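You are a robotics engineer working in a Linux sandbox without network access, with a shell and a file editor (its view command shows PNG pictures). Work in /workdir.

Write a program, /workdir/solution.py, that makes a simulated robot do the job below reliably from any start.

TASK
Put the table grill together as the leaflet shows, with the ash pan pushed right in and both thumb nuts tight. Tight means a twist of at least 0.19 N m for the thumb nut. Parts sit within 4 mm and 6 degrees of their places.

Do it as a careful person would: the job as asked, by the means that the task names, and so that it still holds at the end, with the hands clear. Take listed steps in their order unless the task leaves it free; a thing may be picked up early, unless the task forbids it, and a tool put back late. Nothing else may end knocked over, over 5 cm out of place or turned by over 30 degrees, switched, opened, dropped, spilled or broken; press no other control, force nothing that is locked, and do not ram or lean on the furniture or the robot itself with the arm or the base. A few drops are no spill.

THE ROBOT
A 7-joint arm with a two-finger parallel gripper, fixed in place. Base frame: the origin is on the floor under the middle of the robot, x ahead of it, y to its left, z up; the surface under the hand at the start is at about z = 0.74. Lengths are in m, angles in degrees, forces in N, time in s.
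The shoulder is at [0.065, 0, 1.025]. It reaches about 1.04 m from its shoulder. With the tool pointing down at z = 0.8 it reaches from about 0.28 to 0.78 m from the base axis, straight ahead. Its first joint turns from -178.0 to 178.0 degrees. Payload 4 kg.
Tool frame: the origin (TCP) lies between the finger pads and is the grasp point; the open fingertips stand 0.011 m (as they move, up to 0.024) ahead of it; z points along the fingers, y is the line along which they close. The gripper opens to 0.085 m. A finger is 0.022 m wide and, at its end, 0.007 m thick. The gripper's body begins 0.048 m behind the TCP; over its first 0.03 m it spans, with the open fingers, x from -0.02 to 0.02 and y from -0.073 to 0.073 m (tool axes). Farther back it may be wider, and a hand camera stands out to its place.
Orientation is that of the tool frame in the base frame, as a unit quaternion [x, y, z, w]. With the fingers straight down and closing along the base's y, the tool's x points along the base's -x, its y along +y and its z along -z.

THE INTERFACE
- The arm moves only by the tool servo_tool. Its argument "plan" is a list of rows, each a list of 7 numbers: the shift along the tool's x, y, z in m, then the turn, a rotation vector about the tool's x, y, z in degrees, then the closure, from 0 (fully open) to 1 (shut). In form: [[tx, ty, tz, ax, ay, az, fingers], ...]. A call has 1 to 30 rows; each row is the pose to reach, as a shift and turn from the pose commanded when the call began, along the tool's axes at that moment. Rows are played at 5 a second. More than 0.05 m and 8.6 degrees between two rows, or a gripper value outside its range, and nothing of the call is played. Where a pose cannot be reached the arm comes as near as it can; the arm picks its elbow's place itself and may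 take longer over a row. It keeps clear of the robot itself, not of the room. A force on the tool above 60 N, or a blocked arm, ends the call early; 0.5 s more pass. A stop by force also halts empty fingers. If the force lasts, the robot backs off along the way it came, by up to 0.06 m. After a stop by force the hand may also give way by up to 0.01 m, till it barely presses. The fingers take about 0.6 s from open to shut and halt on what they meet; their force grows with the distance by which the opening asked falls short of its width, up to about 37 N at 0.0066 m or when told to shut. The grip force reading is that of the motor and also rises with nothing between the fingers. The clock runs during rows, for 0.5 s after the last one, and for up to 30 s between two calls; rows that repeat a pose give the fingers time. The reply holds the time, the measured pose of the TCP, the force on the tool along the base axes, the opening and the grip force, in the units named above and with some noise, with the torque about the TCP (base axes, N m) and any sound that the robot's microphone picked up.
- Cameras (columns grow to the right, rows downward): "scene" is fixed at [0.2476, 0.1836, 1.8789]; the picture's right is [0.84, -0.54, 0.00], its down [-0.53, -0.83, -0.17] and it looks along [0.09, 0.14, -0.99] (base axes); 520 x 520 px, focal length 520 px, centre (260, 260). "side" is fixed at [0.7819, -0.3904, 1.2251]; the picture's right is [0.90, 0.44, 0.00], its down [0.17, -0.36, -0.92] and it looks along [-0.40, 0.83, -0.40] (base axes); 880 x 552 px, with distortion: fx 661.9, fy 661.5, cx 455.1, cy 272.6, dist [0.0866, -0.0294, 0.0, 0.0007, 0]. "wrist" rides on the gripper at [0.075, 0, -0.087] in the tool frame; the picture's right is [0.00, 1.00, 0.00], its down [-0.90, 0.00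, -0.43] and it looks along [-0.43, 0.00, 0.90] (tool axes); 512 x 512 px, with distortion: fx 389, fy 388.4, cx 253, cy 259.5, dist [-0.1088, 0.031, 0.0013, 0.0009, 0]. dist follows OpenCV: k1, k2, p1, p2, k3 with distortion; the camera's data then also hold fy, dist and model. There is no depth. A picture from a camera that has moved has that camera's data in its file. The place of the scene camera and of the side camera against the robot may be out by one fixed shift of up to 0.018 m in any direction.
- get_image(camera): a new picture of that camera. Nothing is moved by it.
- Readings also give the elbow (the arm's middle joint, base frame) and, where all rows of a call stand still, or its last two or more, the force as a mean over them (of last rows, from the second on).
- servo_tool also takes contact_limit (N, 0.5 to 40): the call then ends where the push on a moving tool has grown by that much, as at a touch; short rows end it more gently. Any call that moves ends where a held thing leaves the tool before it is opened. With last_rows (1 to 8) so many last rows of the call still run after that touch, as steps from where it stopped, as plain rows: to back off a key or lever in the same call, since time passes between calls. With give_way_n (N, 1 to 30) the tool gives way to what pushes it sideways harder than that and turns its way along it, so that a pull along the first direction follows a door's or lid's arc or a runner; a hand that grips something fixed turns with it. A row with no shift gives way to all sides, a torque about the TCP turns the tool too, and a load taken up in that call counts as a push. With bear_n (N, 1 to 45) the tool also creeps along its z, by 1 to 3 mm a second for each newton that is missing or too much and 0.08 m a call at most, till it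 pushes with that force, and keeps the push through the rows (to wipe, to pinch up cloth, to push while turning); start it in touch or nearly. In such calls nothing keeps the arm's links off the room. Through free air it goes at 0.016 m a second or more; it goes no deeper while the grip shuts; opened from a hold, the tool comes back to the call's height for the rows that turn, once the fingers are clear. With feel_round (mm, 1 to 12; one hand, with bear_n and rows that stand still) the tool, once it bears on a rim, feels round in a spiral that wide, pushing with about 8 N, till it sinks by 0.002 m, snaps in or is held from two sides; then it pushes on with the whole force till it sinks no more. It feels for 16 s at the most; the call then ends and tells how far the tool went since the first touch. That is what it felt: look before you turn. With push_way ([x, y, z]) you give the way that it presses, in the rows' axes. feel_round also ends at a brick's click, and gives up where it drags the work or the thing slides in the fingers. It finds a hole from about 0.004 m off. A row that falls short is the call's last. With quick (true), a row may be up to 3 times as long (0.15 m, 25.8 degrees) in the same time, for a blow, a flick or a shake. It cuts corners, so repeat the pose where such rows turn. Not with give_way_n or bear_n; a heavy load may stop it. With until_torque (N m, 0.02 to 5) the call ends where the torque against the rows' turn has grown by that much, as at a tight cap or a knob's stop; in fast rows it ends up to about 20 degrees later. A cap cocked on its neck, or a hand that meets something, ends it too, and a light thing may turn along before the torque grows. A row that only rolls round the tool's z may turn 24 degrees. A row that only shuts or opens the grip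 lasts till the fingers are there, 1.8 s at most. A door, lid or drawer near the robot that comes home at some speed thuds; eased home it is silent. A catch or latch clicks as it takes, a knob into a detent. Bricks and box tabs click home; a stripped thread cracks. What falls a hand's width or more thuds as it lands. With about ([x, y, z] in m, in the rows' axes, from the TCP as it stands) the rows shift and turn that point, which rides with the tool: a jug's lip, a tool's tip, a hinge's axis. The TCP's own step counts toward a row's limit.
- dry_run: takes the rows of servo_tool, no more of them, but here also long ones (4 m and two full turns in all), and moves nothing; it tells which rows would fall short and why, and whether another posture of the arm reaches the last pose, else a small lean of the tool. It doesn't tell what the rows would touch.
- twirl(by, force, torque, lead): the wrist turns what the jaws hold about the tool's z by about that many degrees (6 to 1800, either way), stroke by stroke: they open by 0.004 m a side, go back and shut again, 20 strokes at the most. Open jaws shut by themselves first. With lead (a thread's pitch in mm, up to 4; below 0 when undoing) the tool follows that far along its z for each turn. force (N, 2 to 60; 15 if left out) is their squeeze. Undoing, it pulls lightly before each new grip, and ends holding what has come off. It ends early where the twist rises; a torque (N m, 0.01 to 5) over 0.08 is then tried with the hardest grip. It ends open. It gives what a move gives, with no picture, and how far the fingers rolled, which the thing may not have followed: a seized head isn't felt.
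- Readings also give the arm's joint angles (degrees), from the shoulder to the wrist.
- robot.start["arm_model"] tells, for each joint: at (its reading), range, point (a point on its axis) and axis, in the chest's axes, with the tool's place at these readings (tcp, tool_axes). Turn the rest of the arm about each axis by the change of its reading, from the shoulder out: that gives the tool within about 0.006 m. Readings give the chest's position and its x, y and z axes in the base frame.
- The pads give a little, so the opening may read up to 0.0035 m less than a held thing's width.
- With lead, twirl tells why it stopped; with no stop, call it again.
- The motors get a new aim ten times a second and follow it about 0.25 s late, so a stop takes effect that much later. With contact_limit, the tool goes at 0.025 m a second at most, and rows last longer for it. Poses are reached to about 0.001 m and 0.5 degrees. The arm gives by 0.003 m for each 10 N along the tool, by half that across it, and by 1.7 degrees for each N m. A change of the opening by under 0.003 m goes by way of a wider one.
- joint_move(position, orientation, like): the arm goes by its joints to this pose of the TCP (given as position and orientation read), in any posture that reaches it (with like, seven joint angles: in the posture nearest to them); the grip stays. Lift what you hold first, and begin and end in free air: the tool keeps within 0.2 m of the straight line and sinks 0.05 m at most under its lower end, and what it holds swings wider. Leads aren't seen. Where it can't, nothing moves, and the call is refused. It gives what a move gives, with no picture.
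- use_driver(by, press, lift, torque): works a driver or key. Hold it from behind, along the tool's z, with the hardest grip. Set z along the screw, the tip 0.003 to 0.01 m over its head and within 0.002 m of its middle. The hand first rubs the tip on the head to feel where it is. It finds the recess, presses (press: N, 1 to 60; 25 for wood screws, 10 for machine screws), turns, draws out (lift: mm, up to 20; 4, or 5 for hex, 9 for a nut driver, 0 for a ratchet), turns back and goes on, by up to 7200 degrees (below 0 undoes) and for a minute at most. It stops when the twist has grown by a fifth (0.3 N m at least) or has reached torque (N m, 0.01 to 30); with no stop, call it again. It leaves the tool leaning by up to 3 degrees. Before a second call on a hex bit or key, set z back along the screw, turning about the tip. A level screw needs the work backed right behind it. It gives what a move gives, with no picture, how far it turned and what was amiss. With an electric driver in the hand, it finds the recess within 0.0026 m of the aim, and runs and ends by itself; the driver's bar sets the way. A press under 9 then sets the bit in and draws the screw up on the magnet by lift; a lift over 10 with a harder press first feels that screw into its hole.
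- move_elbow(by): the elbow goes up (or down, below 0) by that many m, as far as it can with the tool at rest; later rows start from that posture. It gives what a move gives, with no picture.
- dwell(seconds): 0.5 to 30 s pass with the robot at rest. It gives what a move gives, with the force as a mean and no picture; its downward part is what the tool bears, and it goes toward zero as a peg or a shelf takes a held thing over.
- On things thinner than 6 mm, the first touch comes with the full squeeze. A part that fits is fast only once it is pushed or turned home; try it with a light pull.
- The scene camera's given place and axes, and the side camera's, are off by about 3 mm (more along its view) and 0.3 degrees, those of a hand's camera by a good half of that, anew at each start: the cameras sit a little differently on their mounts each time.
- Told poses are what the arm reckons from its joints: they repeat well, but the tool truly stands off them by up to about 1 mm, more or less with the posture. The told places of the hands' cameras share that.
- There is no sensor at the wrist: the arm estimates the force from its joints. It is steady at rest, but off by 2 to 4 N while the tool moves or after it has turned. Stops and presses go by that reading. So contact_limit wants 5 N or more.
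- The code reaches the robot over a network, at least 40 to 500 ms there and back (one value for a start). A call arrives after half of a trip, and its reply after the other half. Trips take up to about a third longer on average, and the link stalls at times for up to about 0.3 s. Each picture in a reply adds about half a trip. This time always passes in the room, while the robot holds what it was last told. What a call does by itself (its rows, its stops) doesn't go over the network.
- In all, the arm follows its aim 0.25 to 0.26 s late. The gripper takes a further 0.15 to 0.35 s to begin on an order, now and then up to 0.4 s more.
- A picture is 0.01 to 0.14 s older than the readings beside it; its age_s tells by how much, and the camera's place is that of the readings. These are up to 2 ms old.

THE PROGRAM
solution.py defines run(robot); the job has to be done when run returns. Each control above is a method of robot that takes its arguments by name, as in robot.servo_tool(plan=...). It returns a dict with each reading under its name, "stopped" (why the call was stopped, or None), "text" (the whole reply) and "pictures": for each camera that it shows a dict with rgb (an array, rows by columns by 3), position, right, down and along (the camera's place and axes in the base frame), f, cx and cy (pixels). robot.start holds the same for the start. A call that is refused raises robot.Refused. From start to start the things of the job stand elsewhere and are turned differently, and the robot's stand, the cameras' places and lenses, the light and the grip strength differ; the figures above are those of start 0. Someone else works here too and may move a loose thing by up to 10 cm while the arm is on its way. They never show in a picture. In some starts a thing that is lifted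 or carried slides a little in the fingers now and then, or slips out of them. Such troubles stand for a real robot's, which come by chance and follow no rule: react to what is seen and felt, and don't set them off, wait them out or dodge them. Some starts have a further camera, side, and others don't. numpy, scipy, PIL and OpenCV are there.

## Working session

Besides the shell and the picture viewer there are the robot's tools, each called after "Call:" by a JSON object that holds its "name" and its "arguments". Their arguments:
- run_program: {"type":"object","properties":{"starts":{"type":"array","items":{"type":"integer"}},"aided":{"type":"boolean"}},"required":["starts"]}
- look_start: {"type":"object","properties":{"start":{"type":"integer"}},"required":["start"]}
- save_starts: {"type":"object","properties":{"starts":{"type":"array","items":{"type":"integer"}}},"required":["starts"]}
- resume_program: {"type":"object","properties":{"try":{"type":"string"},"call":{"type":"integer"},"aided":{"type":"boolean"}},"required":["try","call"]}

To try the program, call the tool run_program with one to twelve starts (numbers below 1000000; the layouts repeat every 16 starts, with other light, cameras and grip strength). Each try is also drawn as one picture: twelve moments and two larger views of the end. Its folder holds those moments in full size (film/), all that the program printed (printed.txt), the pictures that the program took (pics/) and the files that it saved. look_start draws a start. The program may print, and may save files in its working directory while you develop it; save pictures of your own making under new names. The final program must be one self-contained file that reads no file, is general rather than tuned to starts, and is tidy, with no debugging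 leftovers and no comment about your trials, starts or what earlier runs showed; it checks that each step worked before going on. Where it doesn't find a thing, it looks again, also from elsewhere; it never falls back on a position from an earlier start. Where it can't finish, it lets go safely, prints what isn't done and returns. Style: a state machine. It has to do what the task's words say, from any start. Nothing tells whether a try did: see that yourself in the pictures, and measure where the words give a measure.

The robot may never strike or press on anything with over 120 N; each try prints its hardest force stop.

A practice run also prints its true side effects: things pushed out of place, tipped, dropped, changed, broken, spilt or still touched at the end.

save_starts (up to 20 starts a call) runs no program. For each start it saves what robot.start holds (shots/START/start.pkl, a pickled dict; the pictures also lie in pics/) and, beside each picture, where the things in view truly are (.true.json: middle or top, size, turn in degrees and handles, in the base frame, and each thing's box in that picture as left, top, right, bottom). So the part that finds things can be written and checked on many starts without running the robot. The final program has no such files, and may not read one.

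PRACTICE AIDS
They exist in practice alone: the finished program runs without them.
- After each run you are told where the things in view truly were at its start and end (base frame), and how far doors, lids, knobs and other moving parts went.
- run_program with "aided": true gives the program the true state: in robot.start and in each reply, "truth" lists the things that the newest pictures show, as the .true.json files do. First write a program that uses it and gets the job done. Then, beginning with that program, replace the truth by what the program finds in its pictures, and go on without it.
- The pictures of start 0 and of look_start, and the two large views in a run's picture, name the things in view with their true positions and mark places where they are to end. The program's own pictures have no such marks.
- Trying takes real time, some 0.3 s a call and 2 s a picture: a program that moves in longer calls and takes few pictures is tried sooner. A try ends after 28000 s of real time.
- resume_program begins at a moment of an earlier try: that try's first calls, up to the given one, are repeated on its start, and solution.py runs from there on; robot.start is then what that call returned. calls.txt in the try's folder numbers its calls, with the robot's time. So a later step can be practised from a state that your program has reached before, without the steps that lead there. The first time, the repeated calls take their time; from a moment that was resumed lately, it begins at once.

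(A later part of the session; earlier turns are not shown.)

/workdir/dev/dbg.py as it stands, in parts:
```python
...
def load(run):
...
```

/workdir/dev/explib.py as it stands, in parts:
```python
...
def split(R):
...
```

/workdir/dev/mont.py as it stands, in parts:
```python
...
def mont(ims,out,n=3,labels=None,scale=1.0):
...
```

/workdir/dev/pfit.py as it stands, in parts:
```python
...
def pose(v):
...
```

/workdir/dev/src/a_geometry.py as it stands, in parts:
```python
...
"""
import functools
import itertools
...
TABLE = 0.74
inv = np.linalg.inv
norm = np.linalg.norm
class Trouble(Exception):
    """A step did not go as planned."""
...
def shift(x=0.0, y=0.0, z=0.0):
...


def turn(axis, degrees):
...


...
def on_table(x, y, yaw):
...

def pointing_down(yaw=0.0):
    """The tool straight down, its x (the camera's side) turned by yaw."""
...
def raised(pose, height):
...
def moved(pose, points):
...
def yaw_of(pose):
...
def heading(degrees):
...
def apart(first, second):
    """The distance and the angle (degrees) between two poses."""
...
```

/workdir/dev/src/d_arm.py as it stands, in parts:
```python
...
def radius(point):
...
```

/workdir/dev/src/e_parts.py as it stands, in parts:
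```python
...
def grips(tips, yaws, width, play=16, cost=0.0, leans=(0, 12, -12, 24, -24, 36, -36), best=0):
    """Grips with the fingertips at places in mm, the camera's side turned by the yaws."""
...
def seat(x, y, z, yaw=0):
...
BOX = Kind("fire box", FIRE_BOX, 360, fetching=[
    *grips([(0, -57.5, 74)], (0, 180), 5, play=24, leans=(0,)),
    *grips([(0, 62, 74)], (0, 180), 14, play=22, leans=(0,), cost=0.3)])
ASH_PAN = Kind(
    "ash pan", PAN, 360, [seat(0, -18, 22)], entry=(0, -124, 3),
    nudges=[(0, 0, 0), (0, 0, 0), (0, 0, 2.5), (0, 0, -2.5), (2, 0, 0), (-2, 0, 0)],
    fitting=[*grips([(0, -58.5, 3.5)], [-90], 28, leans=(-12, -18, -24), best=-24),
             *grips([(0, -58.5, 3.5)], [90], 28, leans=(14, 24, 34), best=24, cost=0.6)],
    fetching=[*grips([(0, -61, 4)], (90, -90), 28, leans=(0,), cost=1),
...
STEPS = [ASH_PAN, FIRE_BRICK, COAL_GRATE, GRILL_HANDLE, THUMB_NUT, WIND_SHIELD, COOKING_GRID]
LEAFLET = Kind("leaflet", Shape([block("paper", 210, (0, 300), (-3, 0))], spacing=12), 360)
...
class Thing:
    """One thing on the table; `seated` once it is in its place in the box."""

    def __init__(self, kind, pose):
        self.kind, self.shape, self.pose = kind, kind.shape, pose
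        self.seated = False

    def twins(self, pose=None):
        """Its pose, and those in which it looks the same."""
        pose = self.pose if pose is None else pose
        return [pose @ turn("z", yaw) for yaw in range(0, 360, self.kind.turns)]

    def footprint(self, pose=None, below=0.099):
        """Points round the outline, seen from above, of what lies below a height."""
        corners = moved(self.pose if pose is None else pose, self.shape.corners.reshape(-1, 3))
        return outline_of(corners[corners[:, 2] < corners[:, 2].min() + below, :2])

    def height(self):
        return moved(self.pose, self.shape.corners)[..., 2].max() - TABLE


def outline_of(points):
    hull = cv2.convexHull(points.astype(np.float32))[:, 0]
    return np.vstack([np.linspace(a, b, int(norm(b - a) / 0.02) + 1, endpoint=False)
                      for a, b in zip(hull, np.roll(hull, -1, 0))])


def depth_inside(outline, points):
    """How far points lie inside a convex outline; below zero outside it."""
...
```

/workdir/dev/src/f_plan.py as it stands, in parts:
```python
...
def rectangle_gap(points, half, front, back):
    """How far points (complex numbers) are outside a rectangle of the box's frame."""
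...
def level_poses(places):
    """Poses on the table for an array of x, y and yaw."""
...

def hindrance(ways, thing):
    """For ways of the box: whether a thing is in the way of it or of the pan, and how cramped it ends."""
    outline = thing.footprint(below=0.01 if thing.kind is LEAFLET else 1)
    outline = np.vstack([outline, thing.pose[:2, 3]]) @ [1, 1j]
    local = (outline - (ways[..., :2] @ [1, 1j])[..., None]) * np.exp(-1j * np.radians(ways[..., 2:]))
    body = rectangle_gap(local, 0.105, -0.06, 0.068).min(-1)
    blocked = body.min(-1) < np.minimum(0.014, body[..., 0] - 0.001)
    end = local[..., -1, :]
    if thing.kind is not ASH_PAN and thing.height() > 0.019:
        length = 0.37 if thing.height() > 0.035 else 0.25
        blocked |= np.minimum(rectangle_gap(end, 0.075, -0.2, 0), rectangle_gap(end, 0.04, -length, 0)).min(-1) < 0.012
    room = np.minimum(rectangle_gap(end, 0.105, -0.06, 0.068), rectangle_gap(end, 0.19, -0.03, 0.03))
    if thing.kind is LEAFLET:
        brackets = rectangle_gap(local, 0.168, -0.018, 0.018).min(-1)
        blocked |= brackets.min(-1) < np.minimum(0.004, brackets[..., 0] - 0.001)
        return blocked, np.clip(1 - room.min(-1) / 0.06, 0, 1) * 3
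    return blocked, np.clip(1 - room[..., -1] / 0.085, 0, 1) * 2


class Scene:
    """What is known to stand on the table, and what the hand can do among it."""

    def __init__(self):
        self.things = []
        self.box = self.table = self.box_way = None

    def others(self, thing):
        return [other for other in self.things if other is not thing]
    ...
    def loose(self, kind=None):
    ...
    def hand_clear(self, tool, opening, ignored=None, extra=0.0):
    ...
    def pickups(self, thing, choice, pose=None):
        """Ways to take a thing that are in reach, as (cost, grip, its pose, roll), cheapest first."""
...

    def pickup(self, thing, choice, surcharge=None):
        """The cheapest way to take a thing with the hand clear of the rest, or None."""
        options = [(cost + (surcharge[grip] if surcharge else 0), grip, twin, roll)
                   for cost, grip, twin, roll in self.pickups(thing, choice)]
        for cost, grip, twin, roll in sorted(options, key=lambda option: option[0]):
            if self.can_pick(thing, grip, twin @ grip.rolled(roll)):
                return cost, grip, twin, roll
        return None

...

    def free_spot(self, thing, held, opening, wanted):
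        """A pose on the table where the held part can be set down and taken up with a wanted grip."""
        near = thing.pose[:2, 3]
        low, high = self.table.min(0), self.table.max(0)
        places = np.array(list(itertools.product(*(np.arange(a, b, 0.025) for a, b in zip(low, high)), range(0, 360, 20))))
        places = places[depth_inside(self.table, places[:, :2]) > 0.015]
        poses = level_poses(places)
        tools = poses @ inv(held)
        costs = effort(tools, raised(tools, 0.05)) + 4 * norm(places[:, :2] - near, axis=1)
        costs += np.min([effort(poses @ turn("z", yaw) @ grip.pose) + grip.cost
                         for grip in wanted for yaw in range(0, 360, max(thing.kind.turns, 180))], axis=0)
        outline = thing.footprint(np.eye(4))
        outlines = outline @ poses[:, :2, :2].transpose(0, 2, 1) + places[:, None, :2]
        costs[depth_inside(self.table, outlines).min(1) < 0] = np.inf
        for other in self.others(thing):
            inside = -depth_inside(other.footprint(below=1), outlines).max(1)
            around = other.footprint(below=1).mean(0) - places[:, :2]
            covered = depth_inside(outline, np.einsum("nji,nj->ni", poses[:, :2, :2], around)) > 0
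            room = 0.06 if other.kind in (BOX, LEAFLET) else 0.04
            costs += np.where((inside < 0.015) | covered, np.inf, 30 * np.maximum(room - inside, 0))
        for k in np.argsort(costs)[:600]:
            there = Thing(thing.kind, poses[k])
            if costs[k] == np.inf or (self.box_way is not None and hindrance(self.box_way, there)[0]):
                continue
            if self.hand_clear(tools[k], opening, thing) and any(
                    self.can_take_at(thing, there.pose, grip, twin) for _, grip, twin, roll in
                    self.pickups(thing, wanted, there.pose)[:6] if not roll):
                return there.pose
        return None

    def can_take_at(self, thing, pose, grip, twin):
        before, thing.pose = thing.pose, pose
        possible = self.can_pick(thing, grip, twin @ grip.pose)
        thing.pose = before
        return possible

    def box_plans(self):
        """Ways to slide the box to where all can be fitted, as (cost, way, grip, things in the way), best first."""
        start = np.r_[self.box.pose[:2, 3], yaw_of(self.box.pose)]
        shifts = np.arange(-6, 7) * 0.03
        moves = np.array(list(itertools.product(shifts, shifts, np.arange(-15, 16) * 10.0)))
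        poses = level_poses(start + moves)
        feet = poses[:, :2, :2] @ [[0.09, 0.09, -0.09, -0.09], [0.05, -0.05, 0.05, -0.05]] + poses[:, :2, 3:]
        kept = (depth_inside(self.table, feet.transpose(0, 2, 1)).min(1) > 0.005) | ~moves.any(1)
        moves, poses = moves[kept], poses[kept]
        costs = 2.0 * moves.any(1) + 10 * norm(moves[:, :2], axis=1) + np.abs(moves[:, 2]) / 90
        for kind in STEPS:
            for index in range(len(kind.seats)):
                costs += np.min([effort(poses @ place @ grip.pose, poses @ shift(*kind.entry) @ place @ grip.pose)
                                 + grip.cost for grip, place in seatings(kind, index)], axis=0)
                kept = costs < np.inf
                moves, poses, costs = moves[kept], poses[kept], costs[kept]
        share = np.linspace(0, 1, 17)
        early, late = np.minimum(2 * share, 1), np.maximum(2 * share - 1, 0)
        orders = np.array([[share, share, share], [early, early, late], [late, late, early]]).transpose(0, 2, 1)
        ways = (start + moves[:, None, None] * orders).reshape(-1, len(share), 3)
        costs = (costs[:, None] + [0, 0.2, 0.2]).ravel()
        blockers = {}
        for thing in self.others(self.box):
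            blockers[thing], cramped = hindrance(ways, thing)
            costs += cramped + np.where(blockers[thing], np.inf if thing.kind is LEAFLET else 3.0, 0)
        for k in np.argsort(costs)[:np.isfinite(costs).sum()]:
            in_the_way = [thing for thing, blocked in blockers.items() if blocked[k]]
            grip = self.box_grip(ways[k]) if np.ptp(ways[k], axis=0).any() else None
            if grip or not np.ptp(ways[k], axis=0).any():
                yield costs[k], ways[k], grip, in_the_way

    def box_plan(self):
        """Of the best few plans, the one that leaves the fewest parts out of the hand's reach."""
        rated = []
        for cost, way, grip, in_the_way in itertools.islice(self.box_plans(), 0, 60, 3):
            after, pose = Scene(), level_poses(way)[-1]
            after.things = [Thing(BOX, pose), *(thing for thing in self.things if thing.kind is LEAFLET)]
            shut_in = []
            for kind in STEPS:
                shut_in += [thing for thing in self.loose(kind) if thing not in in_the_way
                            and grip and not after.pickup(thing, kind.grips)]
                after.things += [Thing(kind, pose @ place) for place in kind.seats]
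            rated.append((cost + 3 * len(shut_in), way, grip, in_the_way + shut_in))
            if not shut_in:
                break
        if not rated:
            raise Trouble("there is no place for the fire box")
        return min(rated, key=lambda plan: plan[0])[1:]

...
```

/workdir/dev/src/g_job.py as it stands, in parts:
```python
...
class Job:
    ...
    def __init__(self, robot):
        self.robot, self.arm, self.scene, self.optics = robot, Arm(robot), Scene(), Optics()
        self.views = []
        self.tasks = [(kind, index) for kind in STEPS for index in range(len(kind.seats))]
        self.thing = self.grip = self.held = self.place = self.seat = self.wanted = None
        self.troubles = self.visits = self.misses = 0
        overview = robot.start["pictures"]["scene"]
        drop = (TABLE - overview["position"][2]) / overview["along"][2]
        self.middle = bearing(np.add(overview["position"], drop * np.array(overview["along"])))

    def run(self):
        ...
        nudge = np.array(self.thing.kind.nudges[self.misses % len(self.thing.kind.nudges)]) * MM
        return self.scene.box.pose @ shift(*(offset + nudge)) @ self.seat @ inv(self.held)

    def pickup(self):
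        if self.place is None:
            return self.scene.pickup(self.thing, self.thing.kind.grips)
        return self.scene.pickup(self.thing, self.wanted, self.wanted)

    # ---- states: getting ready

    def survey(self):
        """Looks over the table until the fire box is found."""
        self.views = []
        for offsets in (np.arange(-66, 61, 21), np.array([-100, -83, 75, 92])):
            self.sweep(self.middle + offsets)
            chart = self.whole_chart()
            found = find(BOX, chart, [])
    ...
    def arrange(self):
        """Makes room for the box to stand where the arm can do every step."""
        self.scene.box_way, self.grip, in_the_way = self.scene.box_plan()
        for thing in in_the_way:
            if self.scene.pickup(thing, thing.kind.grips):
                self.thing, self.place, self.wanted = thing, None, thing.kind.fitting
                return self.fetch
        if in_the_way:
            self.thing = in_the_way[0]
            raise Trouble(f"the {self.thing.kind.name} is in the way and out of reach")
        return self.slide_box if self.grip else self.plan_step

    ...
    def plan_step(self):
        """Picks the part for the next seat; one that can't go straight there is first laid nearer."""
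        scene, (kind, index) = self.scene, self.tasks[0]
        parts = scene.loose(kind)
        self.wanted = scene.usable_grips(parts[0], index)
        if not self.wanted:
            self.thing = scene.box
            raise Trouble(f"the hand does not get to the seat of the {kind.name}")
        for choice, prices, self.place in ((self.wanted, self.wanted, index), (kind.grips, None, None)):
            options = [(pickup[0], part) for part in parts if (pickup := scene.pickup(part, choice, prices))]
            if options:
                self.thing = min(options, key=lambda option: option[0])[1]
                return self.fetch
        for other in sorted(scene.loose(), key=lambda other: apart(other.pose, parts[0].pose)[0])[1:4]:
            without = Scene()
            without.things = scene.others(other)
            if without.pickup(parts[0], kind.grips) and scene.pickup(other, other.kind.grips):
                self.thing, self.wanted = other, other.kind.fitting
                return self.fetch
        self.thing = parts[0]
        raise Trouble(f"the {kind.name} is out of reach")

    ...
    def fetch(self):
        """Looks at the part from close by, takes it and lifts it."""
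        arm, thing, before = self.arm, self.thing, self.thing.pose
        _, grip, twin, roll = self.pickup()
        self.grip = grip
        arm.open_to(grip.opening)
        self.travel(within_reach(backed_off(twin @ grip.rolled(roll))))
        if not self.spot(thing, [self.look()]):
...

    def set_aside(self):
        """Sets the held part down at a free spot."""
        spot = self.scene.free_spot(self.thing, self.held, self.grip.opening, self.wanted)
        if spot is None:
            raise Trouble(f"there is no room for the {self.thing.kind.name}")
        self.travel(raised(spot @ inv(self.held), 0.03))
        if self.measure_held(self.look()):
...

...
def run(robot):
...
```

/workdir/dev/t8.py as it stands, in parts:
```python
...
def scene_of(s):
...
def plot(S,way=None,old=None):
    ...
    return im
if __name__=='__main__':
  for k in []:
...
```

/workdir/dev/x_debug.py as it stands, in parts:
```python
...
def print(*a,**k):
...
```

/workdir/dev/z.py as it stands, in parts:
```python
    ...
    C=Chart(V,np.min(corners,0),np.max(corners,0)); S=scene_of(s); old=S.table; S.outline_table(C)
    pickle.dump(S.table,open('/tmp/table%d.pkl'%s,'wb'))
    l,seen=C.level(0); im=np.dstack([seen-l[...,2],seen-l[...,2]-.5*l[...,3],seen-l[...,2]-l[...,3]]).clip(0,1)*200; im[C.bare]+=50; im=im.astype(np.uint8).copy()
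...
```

View /tmp/m0.png

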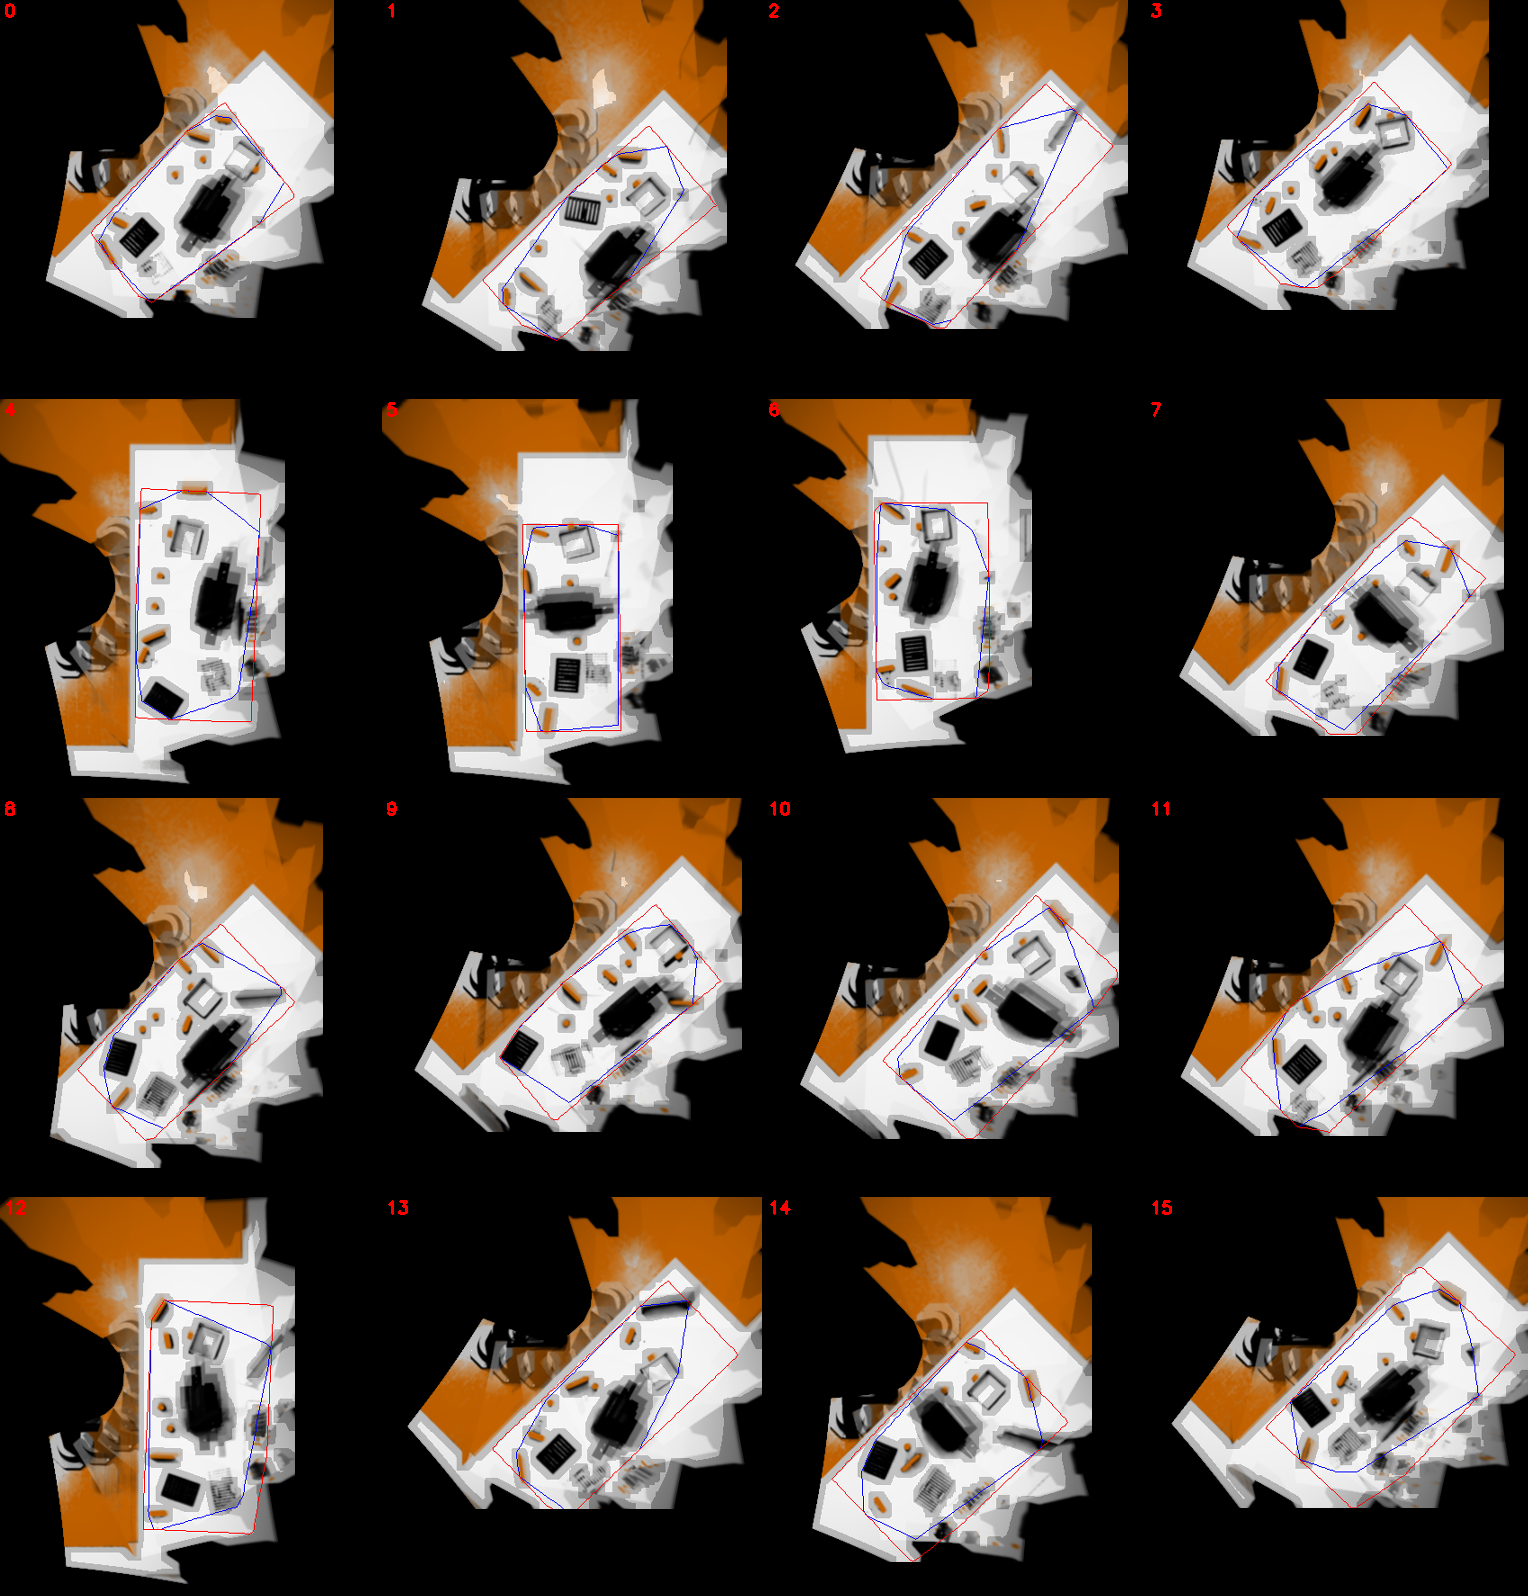

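```bash
cd /workdir/dev; cat > t9.py <<'EOF'
import os
os.environ['OPENBLAS_NUM_THREADS']='1'; os.environ['OMP_NUM_THREADS']='1'
from t8 import *
cv2.setNumThreads(1)
class FakeArm: time=0; width=0; pose=shift(.3,.3,1.1)@pointing_down(45); roll=0
class R: Refused=KeyError
def perturb(S,rng,count,far=.1):
    for t in rng.permutation(S.loose())[:count]:
        for _ in range(50):
            P=on_table(*(t.pose[:2,3]+rng.uniform(0,far)*heading(rng.uniform(0,360))[:2]),yaw_of(t.pose)+rng.uniform(-40,40))
            o=t.footprint(P)
            if depth_inside(S.table,o).min()>0 and radius(P[:3,3])<max(.8,radius(t.pose[:3,3])) and all(depth_inside(x.footprint(below=1),o).max()<-.02 and depth_inside(o,x.footprint(below=1)).max()<-.02 for x in S.others(t)):
                t.pose=P; break
class Sim(Job):
    def __init__(s,S):
        s.robot,s.arm,s.scene=R,FakeArm(),S
        s.tasks=[(k,i) for k in STEPS for i in range(len(k.seats))]
        s.thing=s.grip=s.held=s.place=s.seat=s.wanted=s.origin=None; s.troubles=s.visits=s.misses=0; s.log=''; s.ok=False
    def survey(s): return s.choose
    def fetch(s):
        _,s.grip,twin,roll=s.pickup(); s.held=inv(s.grip.pose); s.origin=s.thing.pose=twin; s.roll=roll; s.arm.pose=twin@s.grip.pose
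        return s.line_up if s.place is not None else s.set_aside
    def travel(s,goal): s.arm.pose=goal
    def measure_held(s,*a): return False
    def look(s): pass
    def lower(s,*a): return 0
    def let_go(s,*a):
        s.log+=' [%s l%d %.0fcm]'%(s.thing.kind.name[-4:],s.grip.lean,100*norm(s.thing.pose[:2,3]-s.origin[:2,3])); s.held=None
    def line_up(s):
        t=s.thing; t.pose=s.scene.box.pose@t.kind.seats[s.place]; t.seated=True; s.tasks.pop(0); s.held=None; s.log+=' '+t.kind.name[-4:][0]+('r%d'%s.roll if s.roll else ''); s.visits=0
        return s.choose
    def slide_box(s):
        w=s.scene.box_way; s.log+=' BOX%s g%d'%(((w[-1]-w[0])*[100,100,1]).round().astype(int),BOX.grips.index(s.grip)); s.scene.box.pose=level_poses(w)[-1]@turn('z',np.random.normal(0,2))@shift(*np.random.normal(0,.002,2)); s.thing=s.scene.box
        return s.after_slide if hasattr(s,'after_slide') else s.arrange
    def recover(s): s.log+=' TROUBLE'; s.held=None; s.troubles+=3; return s.choose
    def finish(s): s.ok=True
    def give_up(s): s.log+=' GIVEUP'
def one(a):
    s,seed=a; S=scene_of(s); S.table=pickle.load(open('/tmp/table%d.pkl'%s,'rb')); np.random.seed(seed)
    if seed: perturb(S,np.random.default_rng(seed*100+s),10,.07)
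    im=plot(S); t=time.time(); J=Sim(S); J.run()
    print(s,seed,'ok' if J.ok else 'FAIL','%.0fs'%(time.time()-t),J.log,flush=True); return J.ok,im,plot(S,S.box_way)
if __name__=='__main__':
    from multiprocessing import Pool
    A=[(int(a.split(':')[0]),int(a.split(':')[1])) for a in sys.argv[1:] if ':' in a]+[(s,int(a)) for a in sys.argv[1:] if ':' not in a for s in range(16,32)]
    Rr=Pool(2).map(one,A,1); bad=[(a,r) for a,r in zip(A,Rr) if not r[0]][:6]
    if bad: mont([i for a,r in bad for i in r[1:]],'/tmp/m0.png',4,labels=[a for a,r in bad for i in (0,1)],scale=.75)
EOF
timeout 570 python3 t9.py 0
```

```text
set_aside: there is no room for the coal grate
set_aside: there is no room for the coal grate
17 0 FAIL 4s  TROUBLE TROUBLE GIVEUP
16 0 ok 5s  [ pan l0 4cm]   r r r n n     ir-16 g
18 0 ok 8s  [ndle l0 11cm] BOX[  -3  -12 -100] g2   r [rick l24 15cm] r r n n     i [grid l36 14cm] g
19 0 ok 9s  BOX[ 6  0 30] g0 BOX[-3  0  0] g0 BOX[  3   0 -10] g0 BOX[0 3 0] g0   r r r n n     ir-16 g
20 0 ok 5s  BOX[  -6   -6 -150] g2   r r r n n     [ield l0 22cm] i g
21 0 ok 4s  BOX[-12   3 -90] g1 BOX[   9   -3 -100] g0   r rr-8 r n n     i g
23 0 ok 4s  BOX[  0  -3 -50] g0   r rr8 r n n     [ield l-24 16cm] i g
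22 0 ok 7s  BOX[  3   0 -40] g0 BOX[-3  3  0] g0 BOX[  0   0 -10] g0   r r r n n     i g
24 0 ok 10s  [ndle l0 19cm] BOX[  -6   -3 -140] g2 [ pan l0 1cm]   r r r n n     i g
25 0 ok 8s  [ndle l0 9cm] BOX[ 0 -6 20] g0 [ pan l0 3cm]   r [rick l24 20cm] r r n n     ir-8 g
26 0 ok 6s  [ndle l-24 4cm] BOX[ -6  -6 -60] g0   r [rick l12 17cm] r r n n     [ield l36 22cm] i g
27 0 ok 9s  [ndle l0 12cm] BOX[ -3 -12 -50] g0   r r r n n     [ield l0 23cm] i [grid l36 14cm] g
28 0 ok 5s  BOX[  0   0 -10] g0   r r r n n     ir-8 [grid l36 15cm] g
30 0 ok 3s    r r r n n     i g
29 0 ok 5s  BOX[ 0 -3 60] g0   r [rick l12 12cm] r r n n     i [grid l24 15cm] g
31 0 ok 4s  BOX[ 6 -6 20] g0   r r r n n     ir16 g
```

```bash
cd /workdir/dev; python3 - <<'EOF'
p='src/f_plan.py'; s=open(p).read()
old=s[s.index("        for k in np.argsort(costs)[:600]:"):s.index("    def can_take_at")]
new='''        spots = (k for k in np.argsort(costs)[:np.isfinite(costs).sum()]
                 if self.box_way is None or not hindrance(self.box_way, Thing(thing.kind, poses[k]), 0.02)[0])
        for k in itertools.islice(spots, 400):
            if self.hand_clear(tools[k], opening, thing) and any(
                    self.can_take_at(thing, poses[k], grip, twin) for _, grip, twin, roll in
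                    self.pickups(thing, wanted, poses[k])[:6] if not roll):
                return poses[k]
        return None

'''
s=s.replace(old,new)
s=s.replace('def hindrance(ways, thing):','def hindrance(ways, thing, margin):')
s=s.replace('np.minimum(0.014, body[..., 0] - 0.001)','np.minimum(margin, body[..., 0] - 0.001)')
s=s.replace('rectangle_gap(end, 0.04, -length, 0)).min(-1) < 0.012','rectangle_gap(end, 0.04, -length, 0)).min(-1) < margin')
s=s.replace('''hindrance(ways, thing)
''','''hindrance(ways, thing, margins)
''')
s=s.replace('''        blockers = {}
''','''        blockers, margins = {}, np.repeat(np.where(moves.any(1), 0.016, 0.005), len(orders))
''')
s=s.replace("costs = 2.0 * moves.any(1)","costs = (2.0 + 2.0 * self.slides) * moves.any(1)")
s=s.replace("        self.box = self.table = self.box_way = None\n","        self.box = self.table = self.box_way = None\n        self.slides = 0\n")
open(p,'w').write(s)
p='t9.py'; s=open(p).read()
s=s.replace("w=s.scene.box_way;","w=s.scene.box_way; s.scene.slides+=1;")
open(p,'w').write(s)
EOF
timeout 570 python3 t9.py 0 1 2 3
```

```text
16 0 ok 4s  [ pan l0 4cm]   r r r n n     ir-16 g
set_aside: there is no room for the coal grate
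set_aside: there is no room for the coal grate
17 0 FAIL 5s  TROUBLE TROUBLE GIVEUP
19 0 ok 3s  BOX[ 6  3 30] g0   r r r n n     ir-16 g
18 0 ok 8s  [ndle l0 11cm] BOX[  -3  -12 -100] g2   r [rick l24 15cm] r r n n     i [grid l36 14cm] g
20 0 ok 5s  BOX[  -6   -6 -150] g2   r r r n n     [ield l0 22cm] i g
21 0 ok 3s  BOX[-6  0 30] g1   r rr-8 r n n   [ nut l-24 8cm]   i g
22 0 ok 5s  BOX[  3   0 -40] g0   r r r n n     i g
23 0 ok 3s  BOX[  0  -3 -50] g0   r rr8 r n n     [ield l-24 16cm] i g
25 0 ok 8s  [ndle l0 30cm] BOX[ 0 -6 20] g0 [ pan l0 3cm]   r [rick l24 20cm] r r n n     ir-8 g
24 0 ok 10s  [ndle l0 21cm] BOX[  -6   -3 -140] g2 [ pan l0 1cm]   r r r n [ndle l-24 7cm] n     i g
26 0 ok 5s  [ndle l-24 34cm] BOX[-12 -15 -30] g0   r r r n n     [ield l36 19cm] i g
28 0 ok 5s  BOX[  0   0 -10] g0   r r r n n     ir-8 [grid l36 15cm] g
27 0 ok 11s  [ndle l0 7cm] BOX[ -3 -12 -50] g0   r r r n n     [ield l0 23cm] i [grid l36 14cm] g
30 0 ok 2s    r r r n n     i g
29 0 ok 4s  BOX[ 0 -3 60] g0   r [rick l12 12cm] r r n n     i [grid l24 15cm] g
31 0 ok 4s  BOX[ 6 -6 20] g0   r r r n n     ir16 g
16 1 ok 4s  [ pan l0 2cm]   r r r n n     ir-16 g
set_aside: there is no room for the coal grate
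set_aside: there is no room for the coal grate
17 1 FAIL 5s  TROUBLE TROUBLE GIVEUP
18 1 ok 7s  [ndle l0 13cm] BOX[  -9  -18 -110] g2   r [rick l24 12cm] r r n n     i [grid l24 11cm] g
19 1 ok 4s  BOX[ 6  0 30] g0   r r r n n     ir-16 g
20 1 ok 3s  BOX[  -6   -6 -150] g2   r r r n n     ir-16 g
22 1 ok 4s  BOX[  3   3 -40] g0   r r r n n     i g
21 1 ok 5s  [rate l0 8cm] BOX[-6  0  0] g1   r rr-8 r n n     i g
23 1 ok 6s  BOX[ -3  -6 -40] g0 [ pan l0 5cm]   r r r n n     [ield l0 16cm] i g
24 1 ok 6s  [ndle l0 35cm] BOX[  -3   -6 -150] g2   r r r n n     i g
26 1 ok 5s  [ndle l-24 25cm] BOX[-12  -9 -20] g0   r r r n n   [ nut l-24 6cm]   ir16 g
25 1 ok 8s  [ndle l0 23cm] BOX[ 0 -6 20] g0 [ pan l0 3cm]   r [rick l12 21cm] r r n n     i g
28 1 ok 3s  BOX[ -3   0 -20] g0   r r r n n     ir16 g
27 1 ok 10s  [ pan l0 4cm] BOX[   9  -12 -140] g0 [ pan l0 0cm]   r r r n n     ir-16 [grid l36 14cm] g
29 1 ok 8s  [rick l0 6cm]   r [rick l12 12cm] r r n [ndle l0 1cm] n     i [grid l24 19cm] g
30 1 ok 7s  [ pan l0 2cm]   r r r n n     i g
31 1 ok 4s  BOX[ 6 -6 20] g0   r r r n n     ir16 g
16 2 ok 4s  [ pan l0 3cm]   r r r n n     ir8 g
set_aside: there is no room for the coal grate
set_aside: there is no room for the coal grate
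17 2 FAIL 4s  TROUBLE TROUBLE GIVEUP
19 2 ok 5s  BOX[ -3   9 -20] g0   r r r n n     i g
20 2 ok 3s  BOX[  -9   -6 -150] g2   r r r n n     ir16 g
18 2 ok 13s  [ pan l-18 11cm] BOX[   9  -12 -150] g2 [ pan l0 7cm]   r [rick l12 14cm] r r n n   [ nut l-24 3cm]   i [grid l24 13cm] g
21 2 ok 4s  BOX[-3 -3 30] g1   r [rick l12 6cm] r r n n     i g
22 2 ok 5s  BOX[  0   3 -40] g0   r r r n n     i g
23 2 ok 4s  [ndle l0 4cm] BOX[ -3  -3 -40] g0   r rr8 r n n     ir16 g
24 2 ok 6s  [ndle l-12 21cm] BOX[ -9  -9 -50] g2   r r r n n     i g
25 2 ok 9s  [ndle l0 33cm] BOX[ 0  0 10] g0 [ pan l0 1cm]   r [rick l24 20cm] r r n n     i g
27 2 ok 6s  BOX[   3  -12 -100] g0   r r r n n     ir-16 [grid l36 13cm] g
26 2 ok 10s  [ pan l0 2cm] [ pan l-18 0cm] BOX[ -3  -9 -60] g0   r r r n n     [ield l36 22cm] i g
29 2 ok 4s  BOX[-3 -3 60] g0   r r r n n     i [grid l24 15cm] g
28 2 ok 5s  BOX[  0   0 -10] g0   r r r n n     ir8 [grid l24 13cm] g
30 2 ok 2s    r r r n n     ir8 g
31 2 ok 4s  BOX[ 3 -6 30] g0   r r r n n   [ nut l12 6cm]   ir16 g
16 3 ok 3s  [ pan l0 1cm]   r r r n n     ir-8 g
set_aside: there is no room for the coal grate
set_aside: there is no room for the coal grate
17 3 FAIL 3s  TROUBLE TROUBLE GIVEUP
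19 3 ok 3s  BOX[ 3  6 30] g0   r r r n n     ir-8 g
20 3 ok 2s  BOX[  -6   -6 -150] g2   r r r n n     ir16 g
18 3 ok 11s  [ndle l0 4cm] BOX[ -3 -15 -70] g2 [ pan l0 4cm]   r [rick l12 15cm] r r n n     i [grid l24 14cm] g
set_aside: there is no room for the coal grate
set_aside: there is no room for the coal grate
21 3 FAIL 5s  TROUBLE TROUBLE GIVEUP
22 3 ok 4s  BOX[  3   0 -40] g0   r rr8 r n n     i g
23 3 ok 6s  BOX[  3  -3 -60] g0 [ pan l0 7cm]   r r r n n   [ nut l-24 5cm]   [ield l12 20cm] i g
24 3 ok 9s  [ndle l0 19cm] BOX[  -6   -3 -140] g2 [ pan l0 2cm]   r r r n n     i g
25 3 ok 7s  [ndle l0 10cm] BOX[ 0 -3 20] g0 [ pan l0 2cm]   r rr16 r n n     i g
26 3 ok 6s  [ndle l0 7cm] BOX[  0 -15 -70] g0   r r r n n     [ield l24 28cm] i g
28 3 ok 3s  BOX[  0   0 -10] g0   r r r n n     ir-8 g
27 3 ok 9s  [ndle l0 17cm] BOX[ -3 -15 -60] g0 [ pan l0 4cm]   r r r n n     ir16 g
30 3 ok 2s    r r r n n     i g
29 3 ok 5s  BOX[ 0 -3 50] g0   r rr16 r n n     i [grid l24 15cm] g
31 3 ok 4s  BOX[ 6 -3 20] g0   r r r n n     ir16 g
```

View /tmp/m0.png

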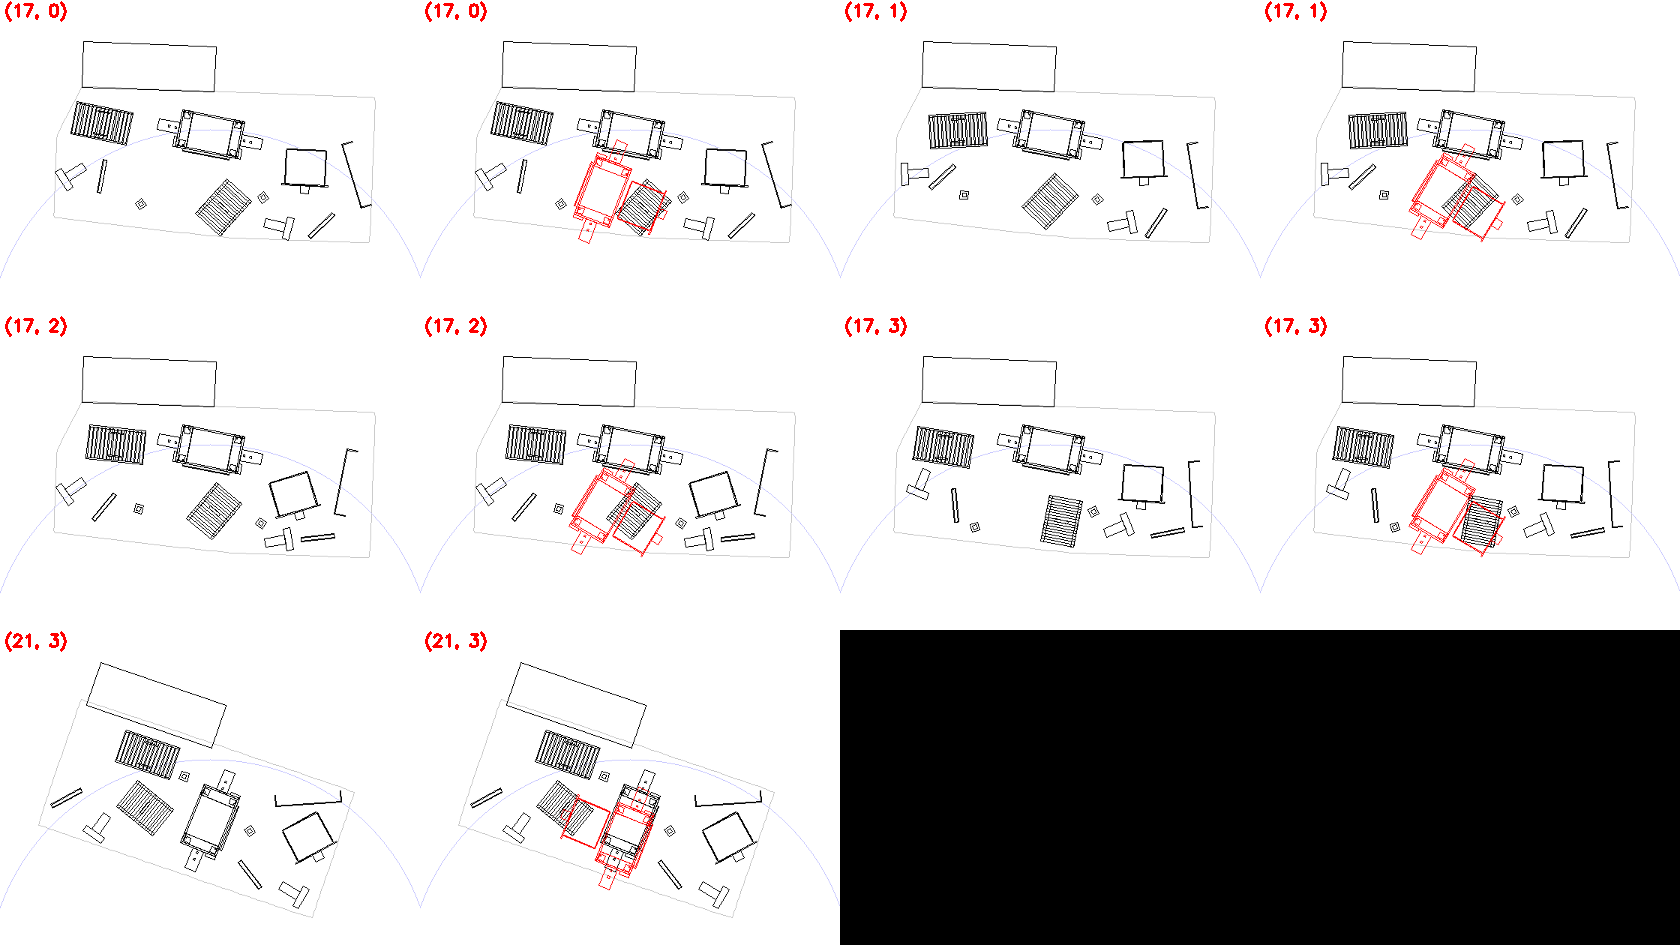

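```bash
cd /workdir/dev; python3 - <<'EOF'
p='src/f_plan.py'; s=open(p).read()
old=s[s.index("def hindrance("):s.index("class Scene:")]
new='''def seen_from(places, points):
    """Points of the table as complex numbers in the frames at an array of x, y and yaw."""
    return (points @ [1, 1j] - (places[..., :2] @ [1, 1j])[..., None]) * np.exp(-1j * np.radians(places[..., 2:]))


def hindrance(ways, thing, margin):
    """For ways of the box: whether a thing is in the way of it or of the pan, and how cramped it ends."""
    outline = thing.footprint(below=0.01 if thing.kind is LEAFLET else 1)
    local = seen_from(ways, np.vstack([outline, thing.pose[:2, 3]]))
    body = rectangle_gap(local, 0.105, -0.06, 0.068).min(-1)
    blocked = body.min(-1) < np.minimum(margin, body[..., 0] - 0.001)
    corners = moved(thing.pose, thing.shape.corners)
    tall = corners[corners[..., 2].max(1) > TABLE + 0.019].reshape(-1, 3)
    if thing.kind is not ASH_PAN and len(tall):
        length = 0.37 if tall[:, 2].max() > TABLE + 0.035 else 0.25
        end = seen_from(ways[..., -1, :], outline if thing.kind is LEAFLET else outline_of(tall[:, :2]))
        blocked |= np.minimum(rectangle_gap(end, 0.075, -0.2, 0), rectangle_gap(end, 0.04, -length, 0)).min(-1) < margin
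    end = local[..., -1, :]
    room = np.minimum(rectangle_gap(end, 0.105, -0.06, 0.068), rectangle_gap(end, 0.19, -0.03, 0.03))
    if thing.kind is LEAFLET:
        brackets = rectangle_gap(local, 0.168, -0.018, 0.018).min(-1)
        blocked |= brackets.min(-1) < np.minimum(0.004, brackets[..., 0] - 0.001)
        return blocked, np.clip(1 - room.min(-1) / 0.06, 0, 1) * 3
    return blocked, np.clip(1 - room[..., -1] / 0.085, 0, 1) * 2


'''
s=s.replace(old,new)
s=s.replace("np.inf if thing.kind is LEAFLET else 3.0, 0)","np.inf if thing.kind is LEAFLET else thing.burden, 0)")
s=s.replace("rated.append((cost + 3 * len(shut_in), way","rated.append((cost + sum(thing.burden for thing in shut_in), way")
old=s[s.index("    def free_spot("):s.index("        near = thing.pose[:2, 3]")]
s=s.replace(old,'''    def can_move(self, thing):
        """Whether a thing can be taken up and set down clear of the box's way."""
        pickup = self.pickup(thing, thing.kind.grips)
        return pickup is not None and self.parking(thing, inv(pickup[1].pose), pickup[1].opening) is not None

    def parking(self, thing, held, opening, wanted=()):
        """A free spot for a held part, if may be one from which it can go straight to its seat."""
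        for choice in (wanted, thing.kind.fitting, thing.kind.grips):
            if len(choice) and (spot := self.free_spot(thing, held, opening, choice)) is not None:
                return spot
        return None

'''+old)
open(p,'w').write(s)
p='src/e_parts.py'; s=open(p).read()
s=s.replace('''    """One thing on the table; `seated` once it is in its place in the box."""''','''    """One thing on the table; `seated` once it is in its place in the box; `burden` is the price of moving it."""''')
s=s.replace("        self.seated = False\n","        self.seated, self.burden = False, 3.0\n")
old=s[s.index("\n    def height(self):"):s.index("\n\ndef outline_of")]
s=s.replace(old,"")
open(p,'w').write(s)
p='src/g_job.py'; s=open(p).read()
old=s[s.index("        for thing in in_the_way:"):s.index("    def slide_box")]
s=s.replace(old,'''        if not in_the_way:
            return self.slide_box if self.grip else self.plan_step
        stuck = [thing for thing in in_the_way if not self.scene.can_move(thing)]
        if any(thing.burden < 10 for thing in stuck):
            for thing in stuck:
                thing.burden = 10.0
            return self.arrange
        for thing in in_the_way:
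            if thing not in stuck:
                self.thing, self.place, self.wanted = thing, None, ()
                return self.fetch
        self.thing = stuck[0]
        self.thing.burden *= 2
        raise Trouble(f"the {self.thing.kind.name} is in the way and can't be moved")

''')
s=s.replace("self.scene.free_spot(self.thing, self.held, self.grip.opening, self.wanted)","self.scene.parking(self.thing, self.held, self.grip.opening, self.wanted)")
s=s.replace("self.thing, self.wanted = other, other.kind.fitting","self.thing, self.wanted = other, ()")
open(p,'w').write(s)
EOF
sed -i "s/print(s,seed,'ok' if J.ok/(not J.ok or 'TROUBLE' in J.log or J.log.count('BOX')>1 or J.log.count('[')>5 or os.environ.get('V')) and print(s,seed,'ok' if J.ok/" t9.py
V=1 timeout 570 python3 t9.py 17:0 21:3; timeout 500 python3 t9.py 0 1 2 3 4 5 6
```

```text
21 3 ok 5s  [rate l0 7cm]   r rr-8 r n n     i g
17 0 ok 8s  [rate l0 28cm] BOX[ -12  -12 -120] g2   r r r n n     i [grid l24 12cm] g
arrange: the coal grate is in the way and can't be moved
arrange: the coal grate is in the way and can't be moved
17 1 FAIL 12s  TROUBLE TROUBLE GIVEUP
arrange: the coal grate is in the way and can't be moved
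arrange: the coal grate is in the way and can't be moved
17 2 FAIL 12s  TROUBLE TROUBLE GIVEUP
18 2 ok 15s  [ pan l-18 11cm] BOX[   9  -12 -150] g2 [ pan l0 7cm]   r [rick l12 14cm] r r n n   [ nut l-24 3cm]   i [grid l24 13cm] g
arrange: the coal grate is in the way and can't be moved
arrange: the coal grate is in the way and can't be moved
17 3 FAIL 11s  TROUBLE TROUBLE GIVEUP
arrange: the cooking grid is in the way and can't be moved
arrange: the cooking grid is in the way and can't be moved
27 5 FAIL 22s  [ pan l0 5cm] TROUBLE TROUBLE GIVEUP
```

```bash
cd /workdir/dev; python3 - <<'EOF'
p='src/f_plan.py'; s=open(p).read()
old=s[s.index("    def can_move("):s.index("    def free_spot(")]
s=s.replace(old,'''    def relocation(self, thing, *wanted):
        """A grip that takes a thing to a free spot, and the first of the wanted choices that it allows there."""
        pickups = [self.pickup(thing, [grip for grip in thing.kind.grips if grip.lean == lean])
                   for lean in {grip.lean for grip in thing.kind.grips}]
        for choice in wanted:
            for _, grip, _, _ in sorted(filter(None, pickups), key=lambda pickup: pickup[0]):
                if self.free_spot(thing, inv(grip.pose), grip.opening, choice) is not None:
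                    return [grip], choice
        return None

''')
s=s.replace('''    def pickup(self, thing, choice, surcharge=None):
        """The cheapest way to take a thing with the hand clear of the rest, or None."""
        options = [(cost + (surcharge[grip] if surcharge else 0), grip, twin, roll)''','''    def pickup(self, thing, choice):
        """The cheapest way to take a thing with the hand clear of the rest, or None; grips may have prices."""
        options = [(cost + (choice[grip] if isinstance(choice, dict) else 0), grip, twin, roll)''')
open(p,'w').write(s)
p='src/g_job.py'; s=open(p).read()
old=s[s.index("        stuck = [thing for thing in in_the_way"):s.index("    def slide_box")]
s=s.replace(old,'''        moves = {thing: self.scene.relocation(thing, thing.kind.fitting, thing.kind.grips) for thing in in_the_way}
        stuck = [thing for thing in in_the_way if not moves[thing]]
        if all(thing.burden > 3 for thing in stuck):
            for thing in in_the_way:
                if moves[thing]:
                    self.thing, self.place, (self.choice, self.wanted) = thing, None, moves[thing]
                    return self.fetch
        for thing in stuck:
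            thing.burden *= 3
        if stuck[0].burden > 100:
            self.thing = stuck[0]
            raise Trouble(f"the {self.thing.kind.name} is in the way and can't be moved")
        return self.arrange

''')
old=s[s.index("        for choice, prices, self.place in"):s.index("        self.thing = parts[0]\n")]
s=s.replace(old,'''        options = [(pickup[0], part) for part in parts if (pickup := scene.pickup(part, self.wanted))]
        if options:
            self.thing, self.place, self.choice = min(options, key=lambda option: option[0])[1], index, self.wanted
            return self.fetch
        neighbours = sorted((other for other in scene.loose() if other.kind is not kind),
                            key=lambda other: min(apart(other.pose, part.pose)[0] for part in parts))
        for thing in parts + neighbours[:4]:
            without = copy.copy(scene)
            without.things = scene.others(thing)
            if thing in parts:
                move = scene.relocation(thing, list(self.wanted))
            elif any(without.relocation(part, list(self.wanted)) for part in parts):
                move = scene.relocation(thing, thing.kind.fitting, thing.kind.grips)
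            if move:
                self.thing, self.place, (self.choice, self.wanted) = thing, None, move
                return self.fetch
''')
old=s[s.index("    def pickup(self):"):s.index("    # ---- states: getting ready")]
s=s.replace(old,"")
s=s.replace("_, grip, twin, roll = self.pickup()","_, grip, twin, roll = self.scene.pickup(thing, self.choice)")
s=s.replace("self.seat = self.wanted = None","self.seat = self.choice = self.wanted = None")
old=s[s.index("        spot = self.scene.parking("):s.index("        self.travel(raised(spot @ inv(self.held), 0.03))")]
s=s.replace(old,'''        spots = (self.scene.free_spot(self.thing, self.held, self.grip.opening, choice)
                 for choice in (self.wanted, self.thing.kind.grips))
        spot = next((spot for spot in spots if spot is not None), self.origin)
''')
open(p,'w').write(s)
p='src/a_geometry.py'; s=open(p).read(); s=s.replace("import functools","import copy\nimport functools"); open(p,'w').write(s)
p='t9.py'; s=open(p).read(); s=s.replace("s.pickup()","s.scene.pickup(s.thing,s.choice)"); open(p,'w').write(s)
EOF
V=1 timeout 570 python3 t9.py 17:0 17:1 17:2 17:3 27:5 17:7 17:8 17:9 17:10
```

```text
17 0 ok 10s  [rate l0 28cm] BOX[ -12  -12 -120] g2   r r r n n     i [grid l24 12cm] g
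17 2 ok 6s  [rate l-12 34cm] BOX[ -12  -12 -120] g2   r r r n n     i g
17 1 ok 23s  [rate l-24 41cm] BOX[ -12  -12 -120] g2   r r [rate l24 16cm] r n n     i g
17 3 ok 20s  [rate l-24 39cm] BOX[ -12  -12 -120] g2   r r [rate l24 15cm] r n n     i g
17 7 ok 5s  [rate l0 23cm] BOX[ -12  -15 -120] g2   r r r n n     i g
17 8 ok 5s  [rate l0 26cm] BOX[ -12  -12 -120] g2   r r r n n     i g
17 9 ok 6s  [rate l-12 31cm] BOX[-12 -15 -50] g2   r r r n n     i g
arrange: the cooking grid is in the way and can't be moved
arrange: the cooking grid is in the way and can't be moved
27 5 FAIL 29s  [ pan l0 5cm] TROUBLE TROUBLE GIVEUP
17 10 ok 26s  [rate l-24 39cm] BOX[ -12  -12 -120] g2   r r [rate l24 15cm] r n n     i g
```

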